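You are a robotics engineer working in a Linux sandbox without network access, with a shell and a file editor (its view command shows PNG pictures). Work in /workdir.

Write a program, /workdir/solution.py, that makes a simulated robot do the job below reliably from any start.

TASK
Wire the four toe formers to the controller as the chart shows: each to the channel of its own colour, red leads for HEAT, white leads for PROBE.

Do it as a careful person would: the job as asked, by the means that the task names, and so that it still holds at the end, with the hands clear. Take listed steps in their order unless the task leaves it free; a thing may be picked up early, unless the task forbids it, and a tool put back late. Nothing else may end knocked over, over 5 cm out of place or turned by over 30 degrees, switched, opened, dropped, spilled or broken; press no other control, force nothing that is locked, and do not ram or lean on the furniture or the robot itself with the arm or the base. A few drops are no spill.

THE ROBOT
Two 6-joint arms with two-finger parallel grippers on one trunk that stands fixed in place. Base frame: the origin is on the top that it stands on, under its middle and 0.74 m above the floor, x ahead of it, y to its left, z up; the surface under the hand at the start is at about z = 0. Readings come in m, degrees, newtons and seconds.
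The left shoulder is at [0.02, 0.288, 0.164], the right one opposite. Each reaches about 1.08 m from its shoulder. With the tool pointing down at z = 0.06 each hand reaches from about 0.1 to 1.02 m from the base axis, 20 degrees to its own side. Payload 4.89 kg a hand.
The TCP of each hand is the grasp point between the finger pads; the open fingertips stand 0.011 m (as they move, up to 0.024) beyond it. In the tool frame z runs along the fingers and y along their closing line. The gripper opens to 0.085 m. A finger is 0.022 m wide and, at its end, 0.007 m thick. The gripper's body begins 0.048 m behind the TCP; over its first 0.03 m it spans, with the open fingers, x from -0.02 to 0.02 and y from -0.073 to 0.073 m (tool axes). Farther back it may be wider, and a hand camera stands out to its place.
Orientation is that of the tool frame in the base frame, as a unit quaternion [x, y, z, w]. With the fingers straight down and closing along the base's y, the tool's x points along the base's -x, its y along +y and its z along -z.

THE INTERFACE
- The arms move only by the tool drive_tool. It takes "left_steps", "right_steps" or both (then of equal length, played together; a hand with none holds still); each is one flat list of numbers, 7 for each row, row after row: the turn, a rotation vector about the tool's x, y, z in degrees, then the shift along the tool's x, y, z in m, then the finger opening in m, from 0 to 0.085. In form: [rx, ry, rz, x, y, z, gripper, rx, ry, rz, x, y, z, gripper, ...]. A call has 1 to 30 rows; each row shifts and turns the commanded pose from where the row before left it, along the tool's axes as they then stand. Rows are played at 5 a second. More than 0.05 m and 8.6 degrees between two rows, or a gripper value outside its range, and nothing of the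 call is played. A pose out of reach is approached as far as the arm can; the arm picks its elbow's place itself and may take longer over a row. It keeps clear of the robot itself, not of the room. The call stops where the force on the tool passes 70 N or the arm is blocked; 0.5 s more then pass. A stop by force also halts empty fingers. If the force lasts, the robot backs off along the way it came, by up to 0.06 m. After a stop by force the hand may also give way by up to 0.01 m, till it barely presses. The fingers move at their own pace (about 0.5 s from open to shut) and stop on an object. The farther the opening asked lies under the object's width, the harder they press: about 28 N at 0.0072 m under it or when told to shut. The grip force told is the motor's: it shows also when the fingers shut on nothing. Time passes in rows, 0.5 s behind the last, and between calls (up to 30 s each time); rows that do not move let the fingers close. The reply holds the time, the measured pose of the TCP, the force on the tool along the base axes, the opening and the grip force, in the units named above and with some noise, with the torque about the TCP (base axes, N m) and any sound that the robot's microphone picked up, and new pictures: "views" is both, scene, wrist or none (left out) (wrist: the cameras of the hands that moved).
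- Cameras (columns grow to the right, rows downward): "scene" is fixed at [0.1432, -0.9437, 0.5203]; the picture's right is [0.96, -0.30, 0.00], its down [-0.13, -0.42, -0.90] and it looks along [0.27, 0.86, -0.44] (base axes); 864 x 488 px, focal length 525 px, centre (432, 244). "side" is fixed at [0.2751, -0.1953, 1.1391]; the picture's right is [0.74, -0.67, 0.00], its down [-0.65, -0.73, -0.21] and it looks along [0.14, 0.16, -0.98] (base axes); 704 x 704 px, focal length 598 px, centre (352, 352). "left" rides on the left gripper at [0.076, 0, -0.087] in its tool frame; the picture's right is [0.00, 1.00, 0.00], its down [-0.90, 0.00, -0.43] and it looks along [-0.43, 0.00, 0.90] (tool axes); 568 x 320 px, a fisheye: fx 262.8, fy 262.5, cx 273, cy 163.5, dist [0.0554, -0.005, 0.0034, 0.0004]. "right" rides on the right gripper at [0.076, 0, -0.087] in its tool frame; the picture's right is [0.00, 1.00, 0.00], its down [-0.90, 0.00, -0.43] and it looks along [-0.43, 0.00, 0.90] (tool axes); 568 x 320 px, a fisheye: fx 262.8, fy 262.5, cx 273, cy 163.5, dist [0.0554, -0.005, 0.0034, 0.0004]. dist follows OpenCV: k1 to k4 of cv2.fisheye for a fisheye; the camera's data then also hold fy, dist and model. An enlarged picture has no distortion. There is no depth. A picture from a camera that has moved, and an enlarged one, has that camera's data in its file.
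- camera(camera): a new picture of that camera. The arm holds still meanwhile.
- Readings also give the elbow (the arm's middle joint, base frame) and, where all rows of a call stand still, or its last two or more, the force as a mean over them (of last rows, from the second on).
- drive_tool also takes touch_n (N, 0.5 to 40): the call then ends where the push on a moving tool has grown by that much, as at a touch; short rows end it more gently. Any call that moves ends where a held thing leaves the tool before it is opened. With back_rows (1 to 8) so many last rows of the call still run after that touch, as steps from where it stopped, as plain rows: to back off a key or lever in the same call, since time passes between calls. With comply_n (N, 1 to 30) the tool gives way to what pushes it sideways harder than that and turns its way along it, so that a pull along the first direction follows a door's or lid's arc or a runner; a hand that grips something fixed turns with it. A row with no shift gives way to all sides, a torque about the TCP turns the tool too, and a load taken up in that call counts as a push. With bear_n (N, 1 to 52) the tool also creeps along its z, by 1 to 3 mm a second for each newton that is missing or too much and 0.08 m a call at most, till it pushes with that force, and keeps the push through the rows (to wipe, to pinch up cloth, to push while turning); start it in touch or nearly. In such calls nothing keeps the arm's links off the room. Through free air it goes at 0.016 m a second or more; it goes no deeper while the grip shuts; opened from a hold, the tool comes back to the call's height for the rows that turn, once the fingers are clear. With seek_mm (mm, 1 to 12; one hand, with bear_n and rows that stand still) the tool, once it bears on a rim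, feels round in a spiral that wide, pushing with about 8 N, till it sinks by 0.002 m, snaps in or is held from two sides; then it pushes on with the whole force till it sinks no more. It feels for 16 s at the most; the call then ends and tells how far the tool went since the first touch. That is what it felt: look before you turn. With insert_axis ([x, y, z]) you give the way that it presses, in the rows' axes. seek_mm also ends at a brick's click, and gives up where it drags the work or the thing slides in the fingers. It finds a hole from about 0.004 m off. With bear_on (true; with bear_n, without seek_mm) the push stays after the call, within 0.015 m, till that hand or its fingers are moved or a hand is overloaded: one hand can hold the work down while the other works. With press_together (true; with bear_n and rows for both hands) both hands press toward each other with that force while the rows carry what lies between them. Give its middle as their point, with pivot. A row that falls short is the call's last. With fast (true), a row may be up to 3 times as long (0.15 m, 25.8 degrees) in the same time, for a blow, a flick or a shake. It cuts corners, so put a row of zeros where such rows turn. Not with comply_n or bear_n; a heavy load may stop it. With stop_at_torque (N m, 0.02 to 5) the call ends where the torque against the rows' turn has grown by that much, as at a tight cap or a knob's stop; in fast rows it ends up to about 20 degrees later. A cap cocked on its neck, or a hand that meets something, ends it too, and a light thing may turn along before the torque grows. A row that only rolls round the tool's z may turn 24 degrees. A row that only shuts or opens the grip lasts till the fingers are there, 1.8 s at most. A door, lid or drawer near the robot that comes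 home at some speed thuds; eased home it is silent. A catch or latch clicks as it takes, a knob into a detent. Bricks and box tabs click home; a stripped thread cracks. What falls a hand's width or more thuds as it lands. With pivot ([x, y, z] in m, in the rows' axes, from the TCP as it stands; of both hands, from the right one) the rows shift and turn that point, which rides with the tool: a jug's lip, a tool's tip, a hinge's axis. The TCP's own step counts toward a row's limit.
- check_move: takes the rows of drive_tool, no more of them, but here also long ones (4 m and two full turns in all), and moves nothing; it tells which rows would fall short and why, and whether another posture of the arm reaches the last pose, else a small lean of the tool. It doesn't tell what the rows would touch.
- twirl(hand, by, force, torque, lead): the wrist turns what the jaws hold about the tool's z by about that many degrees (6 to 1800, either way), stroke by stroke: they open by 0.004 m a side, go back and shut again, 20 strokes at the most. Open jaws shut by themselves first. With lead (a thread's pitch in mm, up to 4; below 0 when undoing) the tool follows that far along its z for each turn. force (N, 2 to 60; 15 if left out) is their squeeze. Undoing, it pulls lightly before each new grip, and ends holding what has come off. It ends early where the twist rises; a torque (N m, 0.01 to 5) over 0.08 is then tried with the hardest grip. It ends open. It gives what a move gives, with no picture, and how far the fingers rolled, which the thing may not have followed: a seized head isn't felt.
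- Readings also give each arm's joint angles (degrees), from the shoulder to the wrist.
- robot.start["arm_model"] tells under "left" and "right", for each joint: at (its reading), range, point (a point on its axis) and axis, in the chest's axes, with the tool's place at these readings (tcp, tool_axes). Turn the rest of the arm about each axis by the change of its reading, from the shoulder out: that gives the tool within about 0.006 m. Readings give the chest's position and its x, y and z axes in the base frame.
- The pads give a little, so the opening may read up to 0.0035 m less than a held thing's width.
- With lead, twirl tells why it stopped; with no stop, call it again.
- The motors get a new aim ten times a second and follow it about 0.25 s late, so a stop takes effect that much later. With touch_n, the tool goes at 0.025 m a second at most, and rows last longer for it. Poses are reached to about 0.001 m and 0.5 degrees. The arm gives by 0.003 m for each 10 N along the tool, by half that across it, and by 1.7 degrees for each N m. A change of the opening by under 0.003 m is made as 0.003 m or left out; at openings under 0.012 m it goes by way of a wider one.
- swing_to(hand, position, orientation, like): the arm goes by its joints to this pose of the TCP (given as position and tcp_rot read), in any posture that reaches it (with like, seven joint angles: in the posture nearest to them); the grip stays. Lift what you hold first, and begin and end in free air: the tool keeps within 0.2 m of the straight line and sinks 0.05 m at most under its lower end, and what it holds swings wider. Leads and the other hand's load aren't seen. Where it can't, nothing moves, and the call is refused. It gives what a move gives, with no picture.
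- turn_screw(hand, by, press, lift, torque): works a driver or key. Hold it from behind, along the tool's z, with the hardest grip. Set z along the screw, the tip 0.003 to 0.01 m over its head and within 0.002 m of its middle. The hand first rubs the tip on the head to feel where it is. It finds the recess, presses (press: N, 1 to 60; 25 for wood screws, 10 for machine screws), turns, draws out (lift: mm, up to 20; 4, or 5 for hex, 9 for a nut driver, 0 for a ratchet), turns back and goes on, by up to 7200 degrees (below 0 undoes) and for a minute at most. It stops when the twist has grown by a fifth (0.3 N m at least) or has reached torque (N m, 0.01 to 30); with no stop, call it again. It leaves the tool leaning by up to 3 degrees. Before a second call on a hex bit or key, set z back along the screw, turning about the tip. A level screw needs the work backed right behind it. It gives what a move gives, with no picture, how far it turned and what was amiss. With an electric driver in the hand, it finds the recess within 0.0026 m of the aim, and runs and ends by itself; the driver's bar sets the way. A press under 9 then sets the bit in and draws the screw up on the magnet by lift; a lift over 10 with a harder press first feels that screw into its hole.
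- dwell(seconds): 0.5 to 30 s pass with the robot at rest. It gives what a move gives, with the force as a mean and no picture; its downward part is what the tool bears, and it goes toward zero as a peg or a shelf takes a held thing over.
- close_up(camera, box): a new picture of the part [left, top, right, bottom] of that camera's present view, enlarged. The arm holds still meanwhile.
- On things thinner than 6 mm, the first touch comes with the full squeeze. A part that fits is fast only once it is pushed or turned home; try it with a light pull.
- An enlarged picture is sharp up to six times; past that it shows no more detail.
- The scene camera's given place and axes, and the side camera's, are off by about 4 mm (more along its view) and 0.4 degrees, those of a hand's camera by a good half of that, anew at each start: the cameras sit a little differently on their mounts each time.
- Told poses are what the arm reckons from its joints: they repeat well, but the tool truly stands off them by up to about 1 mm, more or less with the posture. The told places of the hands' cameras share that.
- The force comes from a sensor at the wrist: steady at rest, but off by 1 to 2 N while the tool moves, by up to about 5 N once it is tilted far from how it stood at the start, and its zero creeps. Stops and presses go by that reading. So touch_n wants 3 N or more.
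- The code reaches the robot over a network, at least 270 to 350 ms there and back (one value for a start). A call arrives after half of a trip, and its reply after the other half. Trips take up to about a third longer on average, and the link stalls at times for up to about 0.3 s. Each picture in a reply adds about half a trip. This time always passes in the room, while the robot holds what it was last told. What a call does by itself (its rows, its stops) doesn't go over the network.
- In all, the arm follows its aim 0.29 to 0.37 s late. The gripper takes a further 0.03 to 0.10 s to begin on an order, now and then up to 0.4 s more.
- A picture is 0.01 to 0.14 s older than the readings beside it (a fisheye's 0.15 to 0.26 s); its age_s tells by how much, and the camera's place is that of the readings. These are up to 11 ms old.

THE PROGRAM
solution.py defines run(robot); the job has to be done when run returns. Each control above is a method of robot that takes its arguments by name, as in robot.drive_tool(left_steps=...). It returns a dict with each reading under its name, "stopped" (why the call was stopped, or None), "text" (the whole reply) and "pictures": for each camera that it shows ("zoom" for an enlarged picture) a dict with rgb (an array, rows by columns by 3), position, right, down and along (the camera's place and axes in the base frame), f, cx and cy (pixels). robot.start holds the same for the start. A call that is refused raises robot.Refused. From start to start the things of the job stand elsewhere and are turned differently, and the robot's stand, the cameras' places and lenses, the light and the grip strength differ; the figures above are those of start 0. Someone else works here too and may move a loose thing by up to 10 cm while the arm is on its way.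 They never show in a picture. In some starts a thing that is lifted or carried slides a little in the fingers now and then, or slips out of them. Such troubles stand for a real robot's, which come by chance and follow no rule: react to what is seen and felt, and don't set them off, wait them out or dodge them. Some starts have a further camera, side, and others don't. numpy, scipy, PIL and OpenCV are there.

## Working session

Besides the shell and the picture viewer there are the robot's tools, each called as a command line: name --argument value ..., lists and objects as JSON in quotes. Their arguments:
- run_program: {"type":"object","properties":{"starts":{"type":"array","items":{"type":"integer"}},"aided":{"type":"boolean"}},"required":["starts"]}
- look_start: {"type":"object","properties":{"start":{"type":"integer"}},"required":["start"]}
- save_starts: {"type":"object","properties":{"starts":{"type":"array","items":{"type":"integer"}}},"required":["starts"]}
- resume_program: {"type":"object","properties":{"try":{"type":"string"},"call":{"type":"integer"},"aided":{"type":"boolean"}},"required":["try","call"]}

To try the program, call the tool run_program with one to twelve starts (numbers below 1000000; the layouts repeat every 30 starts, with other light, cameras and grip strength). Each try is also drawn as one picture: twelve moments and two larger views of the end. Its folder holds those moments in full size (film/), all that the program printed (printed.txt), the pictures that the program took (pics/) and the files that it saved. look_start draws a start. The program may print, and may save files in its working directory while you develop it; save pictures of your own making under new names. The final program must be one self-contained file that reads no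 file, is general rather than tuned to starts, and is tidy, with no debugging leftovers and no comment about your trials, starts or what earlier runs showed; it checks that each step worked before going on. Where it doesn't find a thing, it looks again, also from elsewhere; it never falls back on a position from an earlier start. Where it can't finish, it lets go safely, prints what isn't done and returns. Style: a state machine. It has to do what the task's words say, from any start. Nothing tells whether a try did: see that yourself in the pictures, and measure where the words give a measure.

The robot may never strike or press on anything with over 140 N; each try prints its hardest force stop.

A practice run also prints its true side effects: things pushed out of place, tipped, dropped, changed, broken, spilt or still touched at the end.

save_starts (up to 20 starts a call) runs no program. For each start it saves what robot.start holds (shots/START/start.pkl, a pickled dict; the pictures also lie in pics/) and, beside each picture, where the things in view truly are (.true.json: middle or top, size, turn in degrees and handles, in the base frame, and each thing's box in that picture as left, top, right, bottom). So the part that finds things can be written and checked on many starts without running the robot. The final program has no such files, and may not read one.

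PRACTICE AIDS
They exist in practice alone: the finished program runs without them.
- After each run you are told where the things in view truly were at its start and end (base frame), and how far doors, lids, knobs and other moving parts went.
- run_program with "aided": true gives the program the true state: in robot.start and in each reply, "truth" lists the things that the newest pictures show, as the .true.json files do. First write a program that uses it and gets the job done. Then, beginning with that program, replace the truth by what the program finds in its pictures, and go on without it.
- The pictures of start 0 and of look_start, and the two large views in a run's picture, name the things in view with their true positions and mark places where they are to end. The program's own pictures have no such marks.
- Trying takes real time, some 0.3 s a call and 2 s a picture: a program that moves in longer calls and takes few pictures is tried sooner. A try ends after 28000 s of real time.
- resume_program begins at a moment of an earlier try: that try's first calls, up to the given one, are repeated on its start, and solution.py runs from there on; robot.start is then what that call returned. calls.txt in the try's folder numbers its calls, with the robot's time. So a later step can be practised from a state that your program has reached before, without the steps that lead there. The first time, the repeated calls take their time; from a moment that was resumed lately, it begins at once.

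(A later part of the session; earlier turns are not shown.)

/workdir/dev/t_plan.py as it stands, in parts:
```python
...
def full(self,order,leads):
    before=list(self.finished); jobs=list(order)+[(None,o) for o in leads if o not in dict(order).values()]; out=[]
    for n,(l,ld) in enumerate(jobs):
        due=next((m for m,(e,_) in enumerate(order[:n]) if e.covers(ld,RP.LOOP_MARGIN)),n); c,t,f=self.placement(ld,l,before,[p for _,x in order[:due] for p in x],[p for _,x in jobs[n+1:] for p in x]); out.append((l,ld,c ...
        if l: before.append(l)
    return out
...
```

run_program --starts '[20,21,22,23,24,25,26,27,28,29]'

```text
start 20: the program ran to its end; ended at 902 s after 400 calls; force stops 0; side effects: none; picture: runs/036_start20/film.png
truly, at the start (base frame, m): red heater lead middle [0.269, 0.279, 0.003]; red heater plug middle [0.374, 0.3, 0.007], turned -92.0 degrees; red heater plug middle [0.372, 0.252, 0.007], turned -92.0 degrees; white probe lead middle [0.299, -0.283, 0.003]; white probe plug middle [0.399, -0.323, 0.007], turned -125.0 degrees; white probe plug middle [0.372, -0.363, 0.007], turned -125.0 degrees; red heater lead middle [0.257, 0.116, 0.003]; red heater plug middle [0.363, 0.103, 0.007], turned -110.0 degrees; red heater plug middle [0.347, 0.058, 0.007], turned -110.0 degrees; white probe lead middle [0.261, -0.151, 0.005]; white probe plug middle [0.36, -0.098, 0.007], turned -71.0 degrees; white probe plug middle [0.367, -0.149, 0.007], turned -77.0 degrees; red heater lead middle [0.343, -0.533, 0.003]; red heater plug middle [0.411, -0.45, 0.007], turned -52.0 degrees; red heater plug middle [0.44, -0.488, 0.007], turned -52.0 degrees; white probe lead middle [0.261, 0.209, 0.003]
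truly, at the end (base frame, m): red heater lead middle [0.355, 0.08, 0.015]; red heater plug middle [0.456, 0.13, 0.034], turned -91.0 degrees; red heater plug middle [0.456, 0.028, 0.034], turned -91.0 degrees; white probe lead middle [0.385, -0.258, 0.015]; white probe plug middle [0.458, -0.126, 0.034], turned -89.0 degrees; white probe plug middle [0.458, -0.39, 0.034], turned -90.0 degrees; red heater lead middle [0.384, 0.099, 0.017]; red heater plug middle [0.456, 0.23, 0.034], turned -90.0 degrees; red heater plug middle [0.456, -0.034, 0.034], turned -90.0 degrees; white probe lead middle [0.356, -0.241, 0.016]; white probe plug middle [0.458, -0.188, 0.034], turned -90.0 degrees; white probe plug middle [0.458, -0.29, 0.034], turned -90.0 degrees; red heater lead middle [0.383, -0.228, 0.017]; red heater plug middle [0.456, -0.096, 0.034], turned -90.0 degrees; red heater plug middle [0.456, -0.36, 0.034], turned -90.0 degrees; white probe lead middle [0.385, 0.069, 0.016]

start 21: the program ran to its end; ended at 992 s after 443 calls; force stops 0; side effects: none; picture: runs/036_start21/film.png
truly, at the start (base frame, m): red heater lead middle [0.18, 0.277, 0.003]; red heater plug middle [0.287, 0.273, 0.007], turned -106.0 degrees; red heater plug middle [0.274, 0.227, 0.007], turned -106.0 degrees; white probe lead middle [0.302, -0.295, 0.003]; white probe plug middle [0.414, -0.29, 0.007], turned -97.0 degrees; white probe plug middle [0.397, -0.336, 0.007], turned -102.0 degrees; red heater lead middle [0.316, 0.064, 0.003]; red heater plug middle [0.42, 0.09, 0.007], turned -89.0 degrees; red heater plug middle [0.42, 0.042, 0.007], turned -89.0 degrees; white probe lead middle [0.254, -0.122, 0.003]; white probe plug middle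 [0.362, -0.107, 0.007], turned -95.0 degrees; white probe plug middle [0.357, -0.155, 0.007], turned -95.0 degrees; red heater lead middle [0.227, -0.357, 0.003]; red heater plug middle [0.322, -0.403, 0.007], turned -127.0 degrees; red heater plug middle [0.299, -0.433, 0.007], turned -126.0 degrees; white probe lead middle [0.206, 0.158, 0.003]
truly, at the end (base frame, m): red heater lead middle [0.355, 0.081, 0.019]; red heater plug middle [0.456, 0.13, 0.034], turned -90.0 degrees; red heater plug middle [0.456, 0.028, 0.034], turned -90.0 degrees; white probe lead middle [0.385, -0.258, 0.016]; white probe plug middle [0.458, -0.126, 0.034], turned -90.0 degrees; white probe plug middle [0.458, -0.39, 0.034], turned -90.0 degrees; red heater lead middle [0.384, 0.102, 0.02]; red heater plug middle [0.456, 0.23, 0.034], turned -105.0 degrees; red heater plug middle [0.455, -0.034, 0.034], turned -91.0 degrees; white probe lead middle [0.356, -0.241, 0.015]; white probe plug middle [0.458, -0.188, 0.034], turned -89.0 degrees; white probe plug middle [0.458, -0.29, 0.034], turned -89.0 degrees; red heater lead middle [0.355, -0.212, 0.018]; red heater plug middle [0.456, -0.158, 0.034], turned -90.0 degrees; red heater plug middle [0.456, -0.26, 0.034], turned -90.0 degrees; white probe lead middle [0.384, 0.069, 0.016]

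start 22: the program ran to its end; ended at 948 s after 415 calls; force stops 0; side effects: none; picture: runs/036_start22/film.png
truly, at the start (base frame, m): red heater lead middle [0.284, 0.475, 0.003]; red heater plug middle [0.382, 0.432, 0.007], turned -127.0 degrees; red heater plug middle [0.353, 0.393, 0.007], turned -127.0 degrees; white probe lead middle [0.234, -0.214, 0.003]; white probe plug middle [0.341, -0.199, 0.007], turned -94.0 degrees; white probe plug middle [0.338, -0.247, 0.008], turned -92.0 degrees; red heater lead middle [0.233, 0.135, 0.003]; red heater plug middle [0.327, 0.184, 0.007], turned -76.0 degrees; red heater plug middle [0.339, 0.137, 0.007], turned -76.0 degrees; white probe lead middle [0.275, -0.05, 0.003]; white probe plug middle [0.372, 0.0, 0.007], turned -76.0 degrees; white probe plug middle [0.383, -0.047, 0.007], turned -76.0 degrees; red heater lead middle [0.311, -0.291, 0.004]; red heater plug middle [0.409, -0.331, 0.007], turned -125.0 degrees; red heater plug middle [0.383, -0.371, 0.007], turned -125.0 degrees; white probe lead middle [0.315, 0.232, 0.003]
truly, at the end (base frame, m): red heater lead middle [0.355, 0.183, 0.019]; red heater plug middle [0.455, 0.23, 0.035], turned -91.0 degrees; red heater plug middle [0.455, 0.128, 0.035], turned -90.0 degrees; white probe lead middle [0.384, -0.158, 0.017]; white probe plug middle [0.458, -0.026, 0.034], turned -89.0 degrees; white probe plug middle [0.458, -0.29, 0.034], turned -91.0 degrees; red heater lead middle [0.383, 0.201, 0.016]; red heater plug middle [0.455, 0.33, 0.034], turned -91.0 degrees; red heater plug middle [0.455, 0.067, 0.034], turned -93.0 degrees; white probe lead middle [0.359, -0.153, 0.027]; white probe plug middle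 [0.458, -0.088, 0.034], turned 37.0 degrees; white probe plug middle [0.458, -0.19, 0.034], turned -88.0 degrees; red heater lead middle [0.383, -0.127, 0.017]; red heater plug middle [0.456, 0.004, 0.035], turned -90.0 degrees; red heater plug middle [0.455, -0.259, 0.034], turned -93.0 degrees; white probe lead middle [0.386, 0.172, 0.021]
A red plug could not be taken.

start 23: the program ran to its end; ended at 1008 s after 447 calls; force stops 0; side effects: none; picture: runs/036_start23/film.png
truly, at the start (base frame, m): red heater lead middle [0.327, 0.335, 0.003]; red heater plug middle [0.432, 0.353, 0.007], turned -93.0 degrees; red heater plug middle [0.429, 0.305, 0.007], turned -93.0 degrees; white probe lead middle [0.303, -0.296, 0.003]; white probe plug middle [0.411, -0.299, 0.007], turned -105.0 degrees; white probe plug middle [0.399, -0.346, 0.007], turned -105.0 degrees; red heater lead middle [0.254, 0.08, 0.003]; red heater plug middle [0.361, 0.077, 0.007], turned -102.0 degrees; red heater plug middle [0.348, 0.031, 0.007], turned -104.0 degrees; white probe lead middle [0.29, -0.173, 0.003]; white probe plug middle [0.384, -0.12, 0.007], turned -74.0 degrees; white probe plug middle [0.398, -0.166, 0.007], turned -74.0 degrees; red heater lead middle [0.305, -0.522, 0.003]; red heater plug middle [0.389, -0.457, 0.007], turned -66.0 degrees; red heater plug middle [0.409, -0.501, 0.007], turned -66.0 degrees; white probe lead middle [0.252, 0.104, 0.005]
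truly, at the end (base frame, m): red heater lead middle [0.355, 0.081, 0.017]; red heater plug middle [0.456, 0.13, 0.034], turned -90.0 degrees; red heater plug middle [0.456, 0.028, 0.035], turned -90.0 degrees; white probe lead middle [0.384, -0.258, 0.017]; white probe plug middle [0.458, -0.126, 0.034], turned -90.0 degrees; white probe plug middle [0.458, -0.39, 0.034], turned -91.0 degrees; red heater lead middle [0.384, 0.099, 0.017]; red heater plug middle [0.455, 0.23, 0.034], turned -90.0 degrees; red heater plug middle [0.456, -0.034, 0.034], turned -90.0 degrees; white probe lead middle [0.356, -0.241, 0.016]; white probe plug middle [0.458, -0.188, 0.034], turned -90.0 degrees; white probe plug middle [0.458, -0.29, 0.034], turned -90.0 degrees; red heater lead middle [0.355, -0.208, 0.016]; red heater plug middle [0.456, -0.157, 0.034], turned -91.0 degrees; red heater plug middle [0.456, -0.259, 0.034], turned -93.0 degrees; white probe lead middle [0.391, 0.068, 0.021]
A red plug is hemmed in, so its cable is taken.
A red plug could not be taken.
A red plug is hemmed in, so its cable is taken.
A red plug could not be taken.

start 24: the program ran to its end; ended at 999 s after 424 calls; force stops 0; side effects: none; picture: runs/036_start24/film.png
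truly, at the start (base frame, m): red heater lead middle [0.2, 0.262, 0.003]; red heater plug middle [0.301, 0.295, 0.007], turned -85.0 degrees; red heater plug middle [0.305, 0.247, 0.007], turned -85.0 degrees; white probe lead middle [0.267, -0.317, 0.003]; white probe plug middle [0.368, -0.294, 0.007], turned -92.0 degrees; white probe plug middle [0.377, -0.343, 0.007], turned -94.0 degrees; red heater lead middle [0.212, -0.016, 0.003]; red heater plug middle [0.311, 0.025, 0.007], turned -80.0 degrees; red heater plug middle [0.318, -0.023, 0.007], turned -80.0 degrees; white probe lead middle [0.261, -0.152, 0.003]; white probe plug middle [0.362, -0.114, 0.007], turned -82.0 degrees; white probe plug middle [0.369, -0.161, 0.007], turned -82.0 degrees; red heater lead middle [0.383, -0.505, 0.003]; red heater plug middle [0.476, -0.453, 0.007], turned -74.0 degrees; red heater plug middle [0.489, -0.499, 0.007], turned -74.0 degrees; white probe lead middle [0.245, 0.162, 0.003]
truly, at the end (base frame, m): red heater lead middle [0.355, 0.078, 0.019]; red heater plug middle [0.456, 0.13, 0.034], turned -90.0 degrees; red heater plug middle [0.456, 0.028, 0.034], turned -90.0 degrees; white probe lead middle [0.384, -0.258, 0.017]; white probe plug middle [0.458, -0.126, 0.034], turned -90.0 degrees; white probe plug middle [0.458, -0.39, 0.034], turned -90.0 degrees; red heater lead middle [0.388, 0.102, 0.023]; red heater plug middle [0.456, 0.23, 0.034], turned -158.0 degrees; red heater plug middle [0.456, -0.034, 0.034], turned -131.0 degrees; white probe lead middle [0.356, -0.241, 0.016]; white probe plug middle [0.458, -0.188, 0.034], turned -90.0 degrees; white probe plug middle [0.458, -0.29, 0.034], turned -90.0 degrees; red heater lead middle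 [0.383, -0.226, 0.016]; red heater plug middle [0.456, -0.096, 0.034], turned -91.0 degrees; red heater plug middle [0.455, -0.359, 0.034], turned -94.0 degrees; white probe lead middle [0.384, 0.069, 0.016]

start 25: the program ran to its end; ended at 958 s after 420 calls; force stops 0; side effects: none; picture: runs/036_start25/film.png
truly, at the start (base frame, m): red heater lead middle [0.427, 0.376, 0.003]; red heater plug middle [0.507, 0.447, 0.007], turned -62.0 degrees; red heater plug middle [0.53, 0.404, 0.007], turned -62.0 degrees; white probe lead middle [0.203, -0.209, 0.003]; white probe plug middle [0.311, -0.198, 0.007], turned -97.0 degrees; white probe plug middle [0.305, -0.246, 0.007], turned -97.0 degrees; red heater lead middle [0.26, 0.218, 0.004]; red heater plug middle [0.364, 0.191, 0.007], turned -117.0 degrees; red heater plug middle [0.341, 0.149, 0.007], turned -118.0 degrees; white probe lead middle [0.249, -0.032, 0.003]; white probe plug middle [0.354, -0.005, 0.007], turned -89.0 degrees; white probe plug middle [0.355, -0.053, 0.007], turned -89.0 degrees; red heater lead middle [0.208, -0.316, 0.003]; red heater plug middle [0.315, -0.319, 0.007], turned -105.0 degrees; red heater plug middle [0.303, -0.365, 0.007], turned -105.0 degrees; white probe lead middle [0.299, 0.256, 0.003]
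truly, at the end (base frame, m): red heater lead middle [0.355, 0.183, 0.018]; red heater plug middle [0.456, 0.23, 0.034], turned -90.0 degrees; red heater plug middle [0.456, 0.128, 0.034], turned -90.0 degrees; white probe lead middle [0.385, -0.158, 0.015]; white probe plug middle [0.458, -0.026, 0.034], turned -90.0 degrees; white probe plug middle [0.458, -0.29, 0.034], turned -90.0 degrees; red heater lead middle [0.386, 0.2, 0.018]; red heater plug middle [0.456, 0.33, 0.034], turned -83.0 degrees; red heater plug middle [0.456, 0.066, 0.034], turned -90.0 degrees; white probe lead middle [0.359, -0.154, 0.027]; white probe plug middle [0.458, -0.088, 0.034], turned -88.0 degrees; white probe plug middle [0.458, -0.19, 0.034], turned -88.0 degrees; red heater lead middle [0.356, -0.111, 0.016]; red heater plug middle [0.456, -0.058, 0.034], turned -90.0 degrees; red heater plug middle [0.456, -0.16, 0.034], turned -90.0 degrees; white probe lead middle [0.385, 0.168, 0.016]

start 26: the program ran to its end; ended at 1084 s after 446 calls; force stops 0; side effects: none; picture: runs/036_start26/film.png
truly, at the start (base frame, m): red heater lead middle [0.337, 0.35, 0.003]; red heater plug middle [0.44, 0.376, 0.007], turned -89.0 degrees; red heater plug middle [0.441, 0.328, 0.007], turned -89.0 degrees; white probe lead middle [0.31, -0.296, 0.003]; white probe plug middle [0.414, -0.265, 0.007], turned -86.0 degrees; white probe plug middle [0.417, -0.313, 0.007], turned -86.0 degrees; red heater lead middle [0.272, 0.112, 0.003]; red heater plug middle [0.372, 0.147, 0.007], turned -84.0 degrees; red heater plug middle [0.377, 0.099, 0.007], turned -84.0 degrees; white probe lead middle [0.271, -0.083, 0.003]; white probe plug middle [0.374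, -0.048, 0.007], turned -84.0 degrees; white probe plug middle [0.379, -0.096, 0.007], turned -84.0 degrees; red heater lead middle [0.265, -0.391, 0.003]; red heater plug middle [0.368, -0.364, 0.007], turned -88.0 degrees; red heater plug middle [0.369, -0.412, 0.007], turned -88.0 degrees; white probe lead middle [0.279, 0.266, 0.003]
truly, at the end (base frame, m): red heater lead middle [0.384, 0.149, 0.017]; red heater plug middle [0.456, 0.28, 0.034], turned -90.0 degrees; red heater plug middle [0.456, 0.016, 0.034], turned -90.0 degrees; white probe lead middle [0.355, -0.192, 0.017]; white probe plug middle [0.458, -0.138, 0.034], turned -89.0 degrees; white probe plug middle [0.458, -0.24, 0.034], turned -89.0 degrees; red heater lead middle [0.356, 0.127, 0.019]; red heater plug middle [0.456, 0.18, 0.034], turned -90.0 degrees; red heater plug middle [0.456, 0.079, 0.034], turned -92.0 degrees; white probe lead middle [0.389, -0.209, 0.016]; white probe plug middle [0.458, -0.076, 0.034], turned -90.0 degrees; white probe plug middle [0.458, -0.34, 0.034], turned -102.0 degrees; red heater lead middle [0.383, -0.179, 0.016]; red heater plug middle [0.456, -0.046, 0.034], turned -90.0 degrees; red heater plug middle [0.456, -0.31, 0.034], turned -90.0 degrees; white probe lead middle [0.384, 0.119, 0.016]

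start 27: the program ran to its end; ended at 993 s after 439 calls; force stops 0; side effects: none; picture: runs/036_start27/film.png
truly, at the start (base frame, m): red heater lead middle [0.318, 0.365, 0.003]; red heater plug middle [0.421, 0.336, 0.007], turned -119.0 degrees; red heater plug middle [0.397, 0.294, 0.007], turned -119.0 degrees; white probe lead middle [0.231, -0.312, 0.003]; white probe plug middle [0.336, -0.286, 0.007], turned -90.0 degrees; white probe plug middle [0.337, -0.335, 0.007], turned -90.0 degrees; red heater lead middle [0.308, 0.101, 0.003]; red heater plug middle [0.416, 0.1, 0.007], turned -110.0 degrees; red heater plug middle [0.4, 0.055, 0.007], turned -110.0 degrees; white probe lead middle [0.278, -0.117, 0.003]; white probe plug middle [0.386, -0.111, 0.007], turned -100.0 degrees; white probe plug middle [0.378, -0.158, 0.007], turned -100.0 degrees; red heater lead middle [0.303, -0.361, 0.004]; red heater plug middle [0.412, -0.363, 0.007], turned -113.0 degrees; red heater plug middle [0.393, -0.407, 0.007], turned -113.0 degrees; white probe lead middle [0.234, 0.159, 0.003]
truly, at the end (base frame, m): red heater lead middle [0.355, 0.081, 0.016]; red heater plug middle [0.455, 0.131, 0.034], turned -92.0 degrees; red heater plug middle [0.456, 0.029, 0.034], turned -92.0 degrees; white probe lead middle [0.384, -0.259, 0.016]; white probe plug middle [0.458, -0.126, 0.034], turned -89.0 degrees; white probe plug middle [0.458, -0.39, 0.034], turned -90.0 degrees; red heater lead middle [0.384, 0.098, 0.017]; red heater plug middle [0.456, 0.23, 0.034], turned -90.0 degrees; red heater plug middle [0.456, -0.034, 0.034], turned -90.0 degrees; white probe lead middle [0.356, -0.242, 0.017]; white probe plug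 middle [0.458, -0.188, 0.034], turned -90.0 degrees; white probe plug middle [0.458, -0.29, 0.034], turned -90.0 degrees; red heater lead middle [0.383, -0.23, 0.019]; red heater plug middle [0.455, -0.096, 0.035], turned -89.0 degrees; red heater plug middle [0.456, -0.36, 0.034], turned -91.0 degrees; white probe lead middle [0.384, 0.068, 0.016]
A white plug could not be taken.

start 28: the program ran to its end; ended at 973 s after 419 calls; force stops 0; side effects: none; picture: runs/036_start28/film.png
truly, at the start (base frame, m): red heater lead middle [0.229, 0.297, 0.003]; red heater plug middle [0.335, 0.284, 0.007], turned -110.0 degrees; red heater plug middle [0.319, 0.239, 0.007], turned -110.0 degrees; white probe lead middle [0.312, -0.372, 0.003]; white probe plug middle [0.405, -0.317, 0.007], turned -75.0 degrees; white probe plug middle [0.421, -0.364, 0.007], turned -72.0 degrees; red heater lead middle [0.272, 0.104, 0.003]; red heater plug middle [0.378, 0.1, 0.007], turned -105.0 degrees; red heater plug middle [0.366, 0.054, 0.007], turned -105.0 degrees; white probe lead middle [0.289, -0.164, 0.003]; white probe plug middle [0.39, -0.124, 0.007], turned -81.0 degrees; white probe plug middle [0.397, -0.171, 0.007], turned -81.0 degrees; red heater lead middle [0.259, -0.389, 0.004]; red heater plug middle [0.361, -0.416, 0.008], turned -115.0 degrees; red heater plug middle [0.336, -0.465, 0.007], turned -124.0 degrees; white probe lead middle [0.294, 0.182, 0.003]
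truly, at the end (base frame, m): red heater lead middle [0.355, 0.08, 0.016]; red heater plug middle [0.456, 0.13, 0.034], turned -91.0 degrees; red heater plug middle [0.456, 0.029, 0.034], turned -91.0 degrees; white probe lead middle [0.385, -0.258, 0.015]; white probe plug middle [0.458, -0.126, 0.034], turned -90.0 degrees; white probe plug middle [0.458, -0.39, 0.034], turned -90.0 degrees; red heater lead middle [0.384, 0.099, 0.017]; red heater plug middle [0.456, 0.23, 0.034], turned -90.0 degrees; red heater plug middle [0.456, -0.034, 0.034], turned -90.0 degrees; white probe lead middle [0.356, -0.241, 0.017]; white probe plug middle [0.458, -0.188, 0.034], turned -90.0 degrees; white probe plug middle [0.458, -0.29, 0.034], turned -90.0 degrees; red heater lead middle [0.356, -0.21, 0.016]; red heater plug middle [0.456, -0.157, 0.034], turned -91.0 degrees; red heater plug middle [0.456, -0.259, 0.034], turned -91.0 degrees; white probe lead middle [0.385, 0.069, 0.016]

start 29: the program ran to its end; ended at 883 s after 403 calls; force stops 0; side effects: none; picture: runs/036_start29/film.png
truly, at the start (base frame, m): red heater lead middle [0.249, 0.271, 0.003]; red heater plug middle [0.346, 0.313, 0.007], turned -80.0 degrees; red heater plug middle [0.355, 0.266, 0.007], turned -80.0 degrees; white probe lead middle [0.21, -0.243, 0.003]; white probe plug middle [0.318, -0.237, 0.007], turned -100.0 degrees; white probe plug middle [0.31, -0.284, 0.007], turned -100.0 degrees; red heater lead middle [0.24, 0.105, 0.003]; red heater plug middle [0.346, 0.098, 0.007], turned -105.0 degrees; red heater plug middle [0.331, 0.053, 0.007], turned -111.0 degrees; white probe lead middle [0.289, -0.121, 0.003]; white probe plug middle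 [0.397, -0.118, 0.007], turned -102.0 degrees; white probe plug middle [0.388, -0.165, 0.007], turned -102.0 degrees; red heater lead middle [0.421, -0.522, 0.003]; red heater plug middle [0.51, -0.463, 0.007], turned -70.0 degrees; red heater plug middle [0.527, -0.508, 0.007], turned -70.0 degrees; white probe lead middle [0.308, 0.183, 0.003]
truly, at the end (base frame, m): red heater lead middle [0.355, 0.08, 0.015]; red heater plug middle [0.456, 0.131, 0.034], turned -92.0 degrees; red heater plug middle [0.456, 0.028, 0.034], turned -91.0 degrees; white probe lead middle [0.384, -0.258, 0.017]; white probe plug middle [0.458, -0.126, 0.034], turned -90.0 degrees; white probe plug middle [0.458, -0.39, 0.034], turned -91.0 degrees; red heater lead middle [0.383, 0.099, 0.017]; red heater plug middle [0.455, 0.23, 0.035], turned -89.0 degrees; red heater plug middle [0.455, -0.034, 0.035], turned -90.0 degrees; white probe lead middle [0.356, -0.242, 0.015]; white probe plug middle [0.458, -0.188, 0.034], turned -89.0 degrees; white probe plug middle [0.458, -0.29, 0.034], turned -89.0 degrees; red heater lead middle [0.384, -0.227, 0.016]; red heater plug middle [0.456, -0.096, 0.034], turned -91.0 degrees; red heater plug middle [0.456, -0.359, 0.034], turned -92.0 degrees; white probe lead middle [0.384, 0.069, 0.016]
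```

```bash
cd /workdir; ls runs/036_start20/film | head -30; ls runs/036_start20/pics | tail -6; tail -12 runs/036_start20/calls.txt; cat runs/036_start20/pics/$(ls runs/036_start20/pics | grep json | tail -1) | cut -c1-400
```

```text
00_0s.png
01_45s.png
02_68s.png
03_109s.png
04_155s.png
05_219s.png
06_282s.png
07_395s.png
08_551s.png
09_720s.png
10_800s.png
11_902s.png
443_zoom.json
443_zoom.png
451_zoom.json
451_zoom.png
452_zoom.json
452_zoom.png
389 878.3 s drive_tool
390 880.5 s drive_tool
391 880.8 s close_up
392 882.1 s drive_tool
393 888.8 s drive_tool
394 890.9 s drive_tool
395 892.4 s drive_tool
396 894.4 s drive_tool
397 896.7 s drive_tool
398 897.0 s close_up
399 897.5 s close_up
400 901.4 s drive_tool
{"position": [0.2929, -0.2482, 0.5053], "right": [0.0019, 1.0, -0.0027], "down": [0.9022, -0.0006, 0.4314], "along": [0.4314, -0.0033, -0.9022], "f": 481.8, "cx": 491.0, "cy": 545.6, "age_s": 0.244}
```

```bash
cd /workdir; cat > dev/final_check.py <<'E'
import sys,glob,json,os,re,cv2,numpy as np
run=sys.argv[1]; starts=sys.argv[2:]
def load(f):
    d=json.load(open(f[:-4]+'.json')); return cv2.imread(f),d
def warp(im,d,y0,y1,step=0.0006):
    xs=np.arange(0.50,0.31,-step); ys=np.arange(y1,y0,-step)
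    P=np.stack([*np.meshgrid(xs,ys,indexing='ij'),np.full((len(xs),len(ys)),0.035)],-1)
    q=(P-d['position'])@np.array([d['right'],d['down'],d['along']]).T
    uv=(np.array([d['cx'],d['cy']])+d['f']*q[...,:2]/q[...,2:]).astype(np.float32)
    ok=(uv>=0).all(-1)&(uv[...,0]<im.shape[1]-1)&(uv[...,1]<im.shape[0]-1)
    return cv2.remap(im,uv[...,0],uv[...,1],cv2.INTER_LINEAR),ok
rows=[]
for s in starts:
    fs=sorted(glob.glob(f'runs/{run}_start{s}/pics/*_zoom.png'),key=lambda f:int(os.path.basename(f).split('_')[0]))
    L=[(f,json.load(open(f[:-4]+'.json'))) for f in fs]
    high=[(f,d) for f,d in L if d['position'][2]>0.45]
    right=high[-2:]; mid=right[0][1]['position'][1]+0.17
    left=[(f,d) for f,d in high if abs(d['position'][1]-mid-0.17)<0.008][-2:]
    parts=[]
    for pair,(a,b) in((left,(mid-0.0,mid+0.36)),(right,(mid-0.36,mid+0.0))):
        out=None
        for f,d in pair:
            w,ok=warp(cv2.imread(f),d,a,b)
            if out is None: out=w
            else: out[ok]=w[ok]
        parts.append(out)
    im=np.hstack([parts[0],np.zeros((parts[0].shape[0],6,3),np.uint8),parts[1]])
    cv2.putText(im,s,(5,im.shape[0]-8),0,0.8,(0,255,255),2); rows.append(im[:, :1200])
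cv2.imwrite('v/a.png',np.vstack(rows))
E
python3 dev/final_check.py 036 20 21 22 23 24
```

```text
(no output)
```

View /workdir/v/a.png

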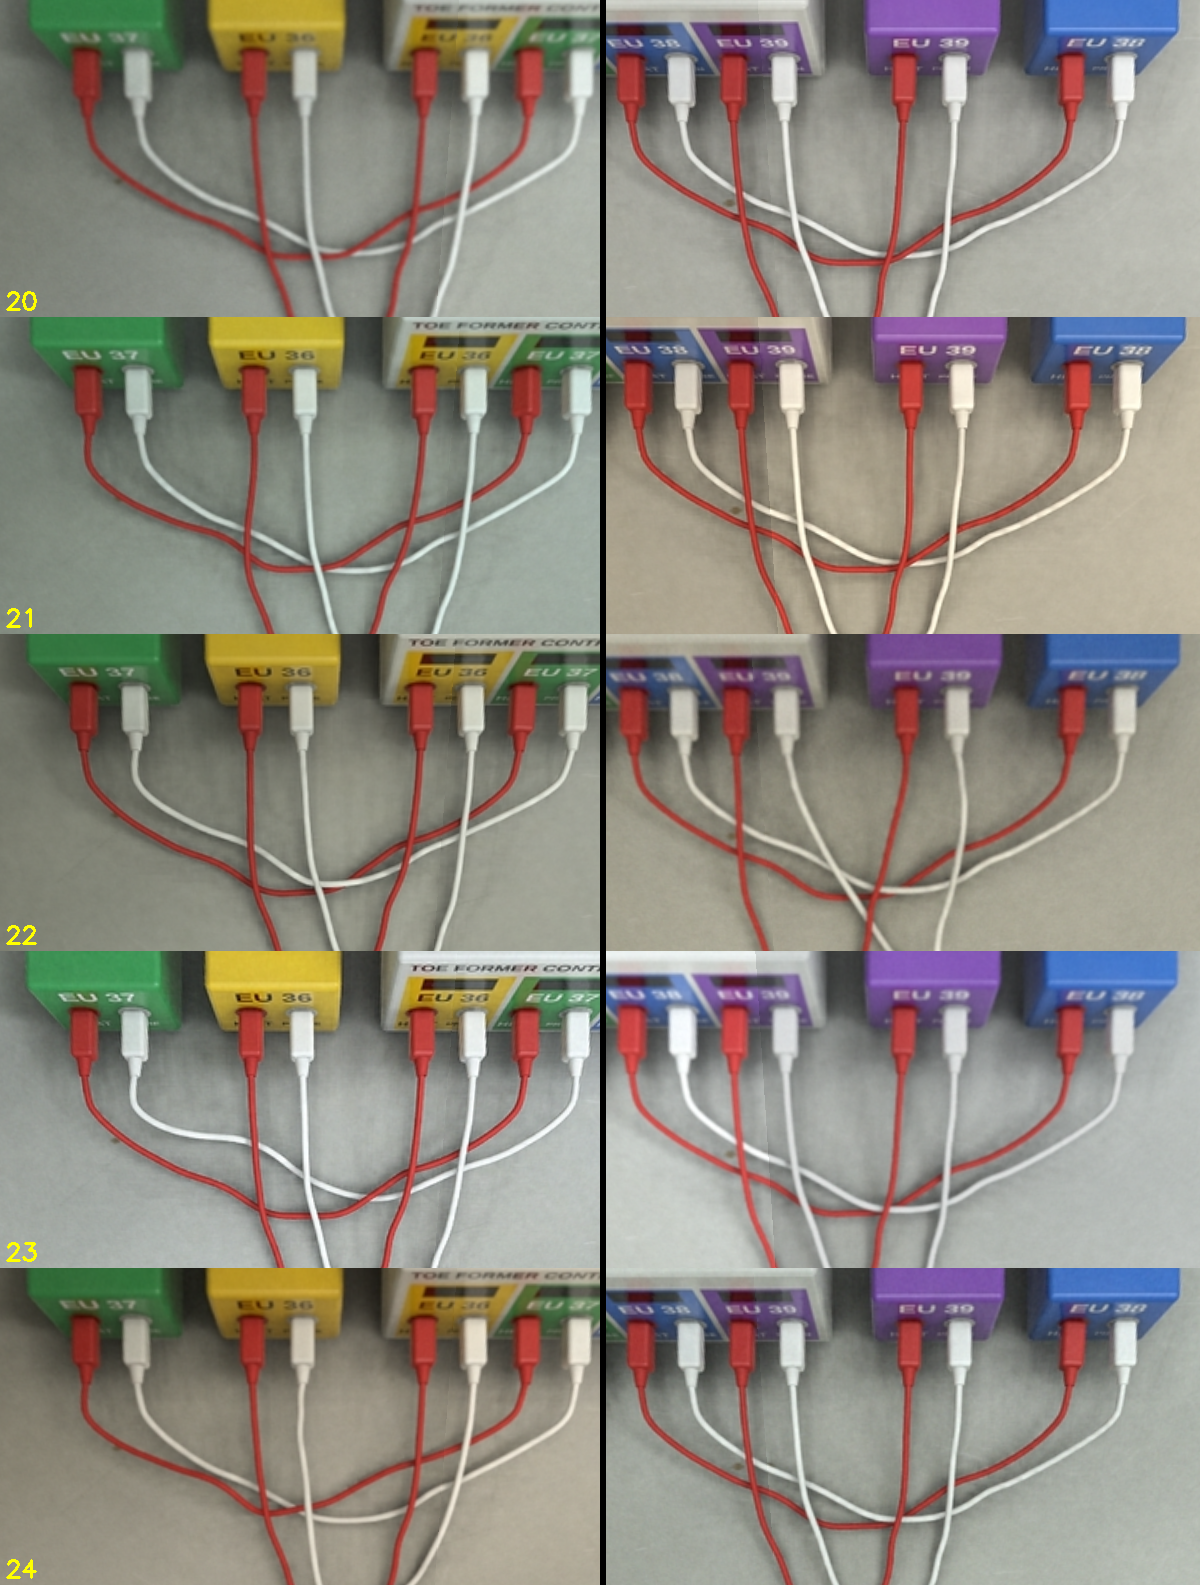

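```bash
cd /workdir; sed -i 's/np.arange(0.50,0.31,-step)/np.arange(0.50,0.29,-step)/' dev/final_check.py; python3 dev/final_check.py 036 25 26 27 28 29; python3 - <<'E'
import cv2,glob,numpy as np
ims=[]
for s in range(20,30):
    f=sorted(glob.glob(f'/workdir/runs/036_start{s}/film/*.png'))[-1]
    im=cv2.imread(f); im=cv2.resize(im,(640,362),interpolation=cv2.INTER_AREA); cv2.putText(im,str(s),(6,350),0,0.9,(0,255,255),2); ims.append(im)
cv2.imwrite('/workdir/v/b.png',np.vstack([np.hstack(ims[i:i+2]) for i in range(0,10,2)]))
E
```

```text
(no output)
```

View /workdir/v/a.png

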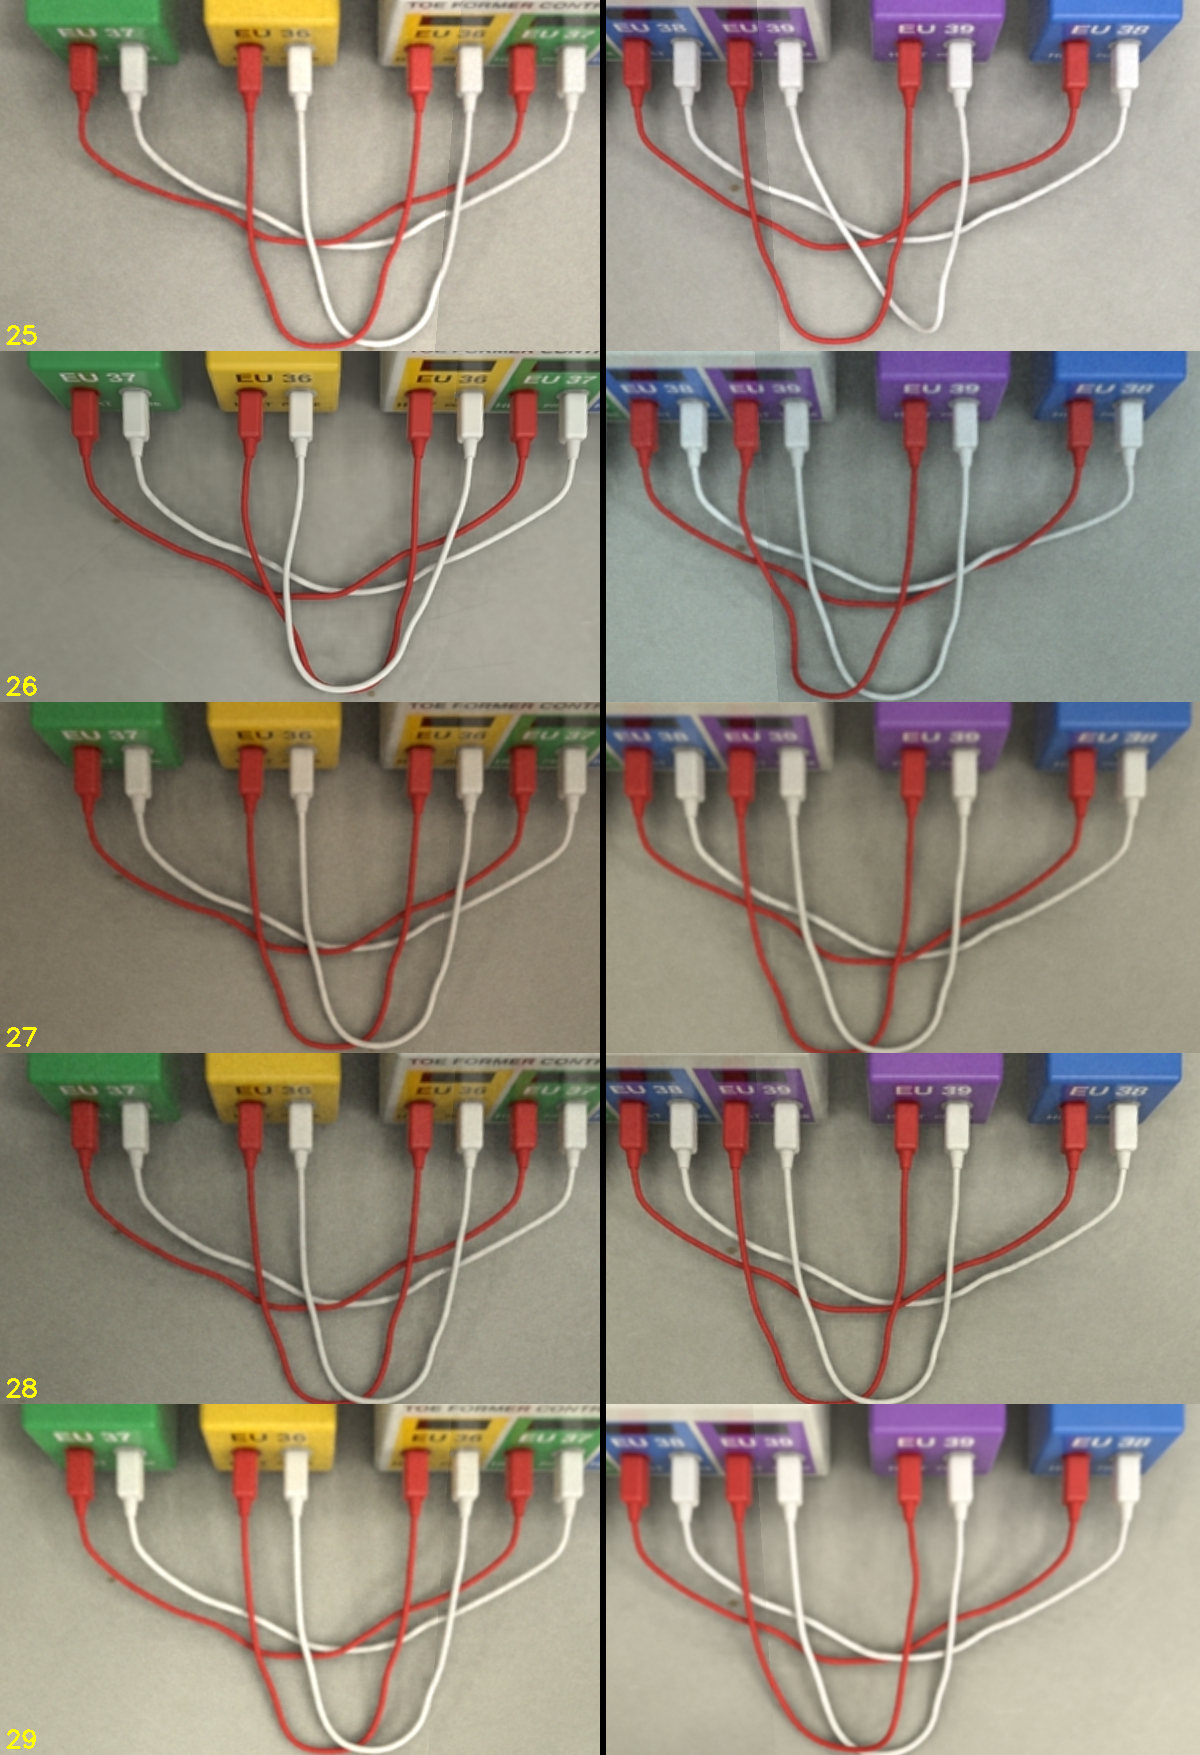

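View /workdir/v/b.png

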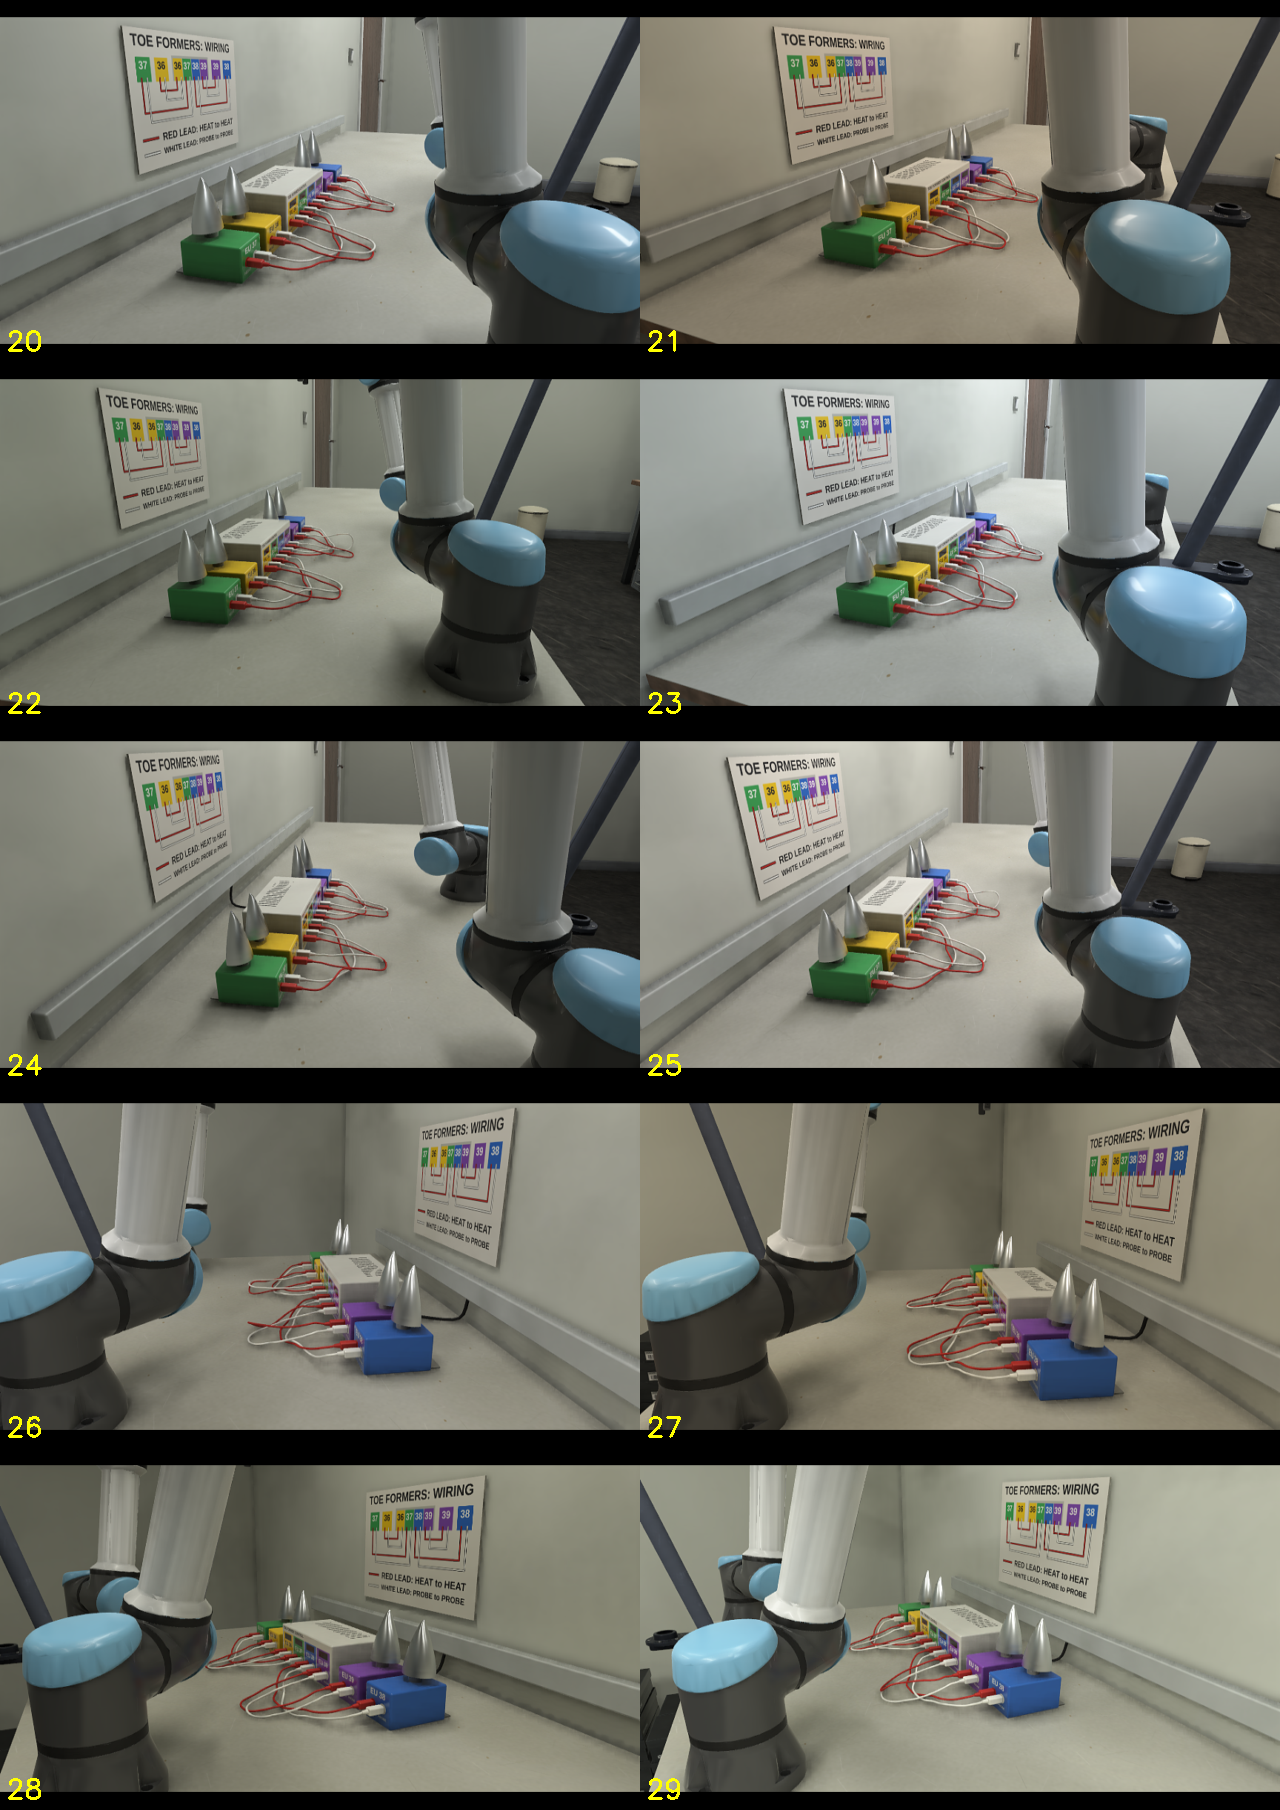

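```bash
cd /workdir; md5sum solution.py runs/036_start2*/solution.py | awk '{print $1}' | sort | uniq -c; tail -n 20 runs/036_start2*/printed.txt | grep -v '^$'; tail -5 solution.py
```

```text
     11 13d29346f88fef3e2d2632d0a99f0e0b
==> runs/036_start20/printed.txt <==
==> runs/036_start21/printed.txt <==
==> runs/036_start22/printed.txt <==
A red plug could not be taken.
==> runs/036_start23/printed.txt <==
A red plug is hemmed in, so its cable is taken.
A red plug could not be taken.
A red plug is hemmed in, so its cable is taken.
A red plug could not be taken.
==> runs/036_start24/printed.txt <==
==> runs/036_start25/printed.txt <==
==> runs/036_start26/printed.txt <==
==> runs/036_start27/printed.txt <==
A white plug could not be taken.
==> runs/036_start28/printed.txt <==
==> runs/036_start29/printed.txt <==
        return None


def run(robot):
    Wiring(robot).run()
```

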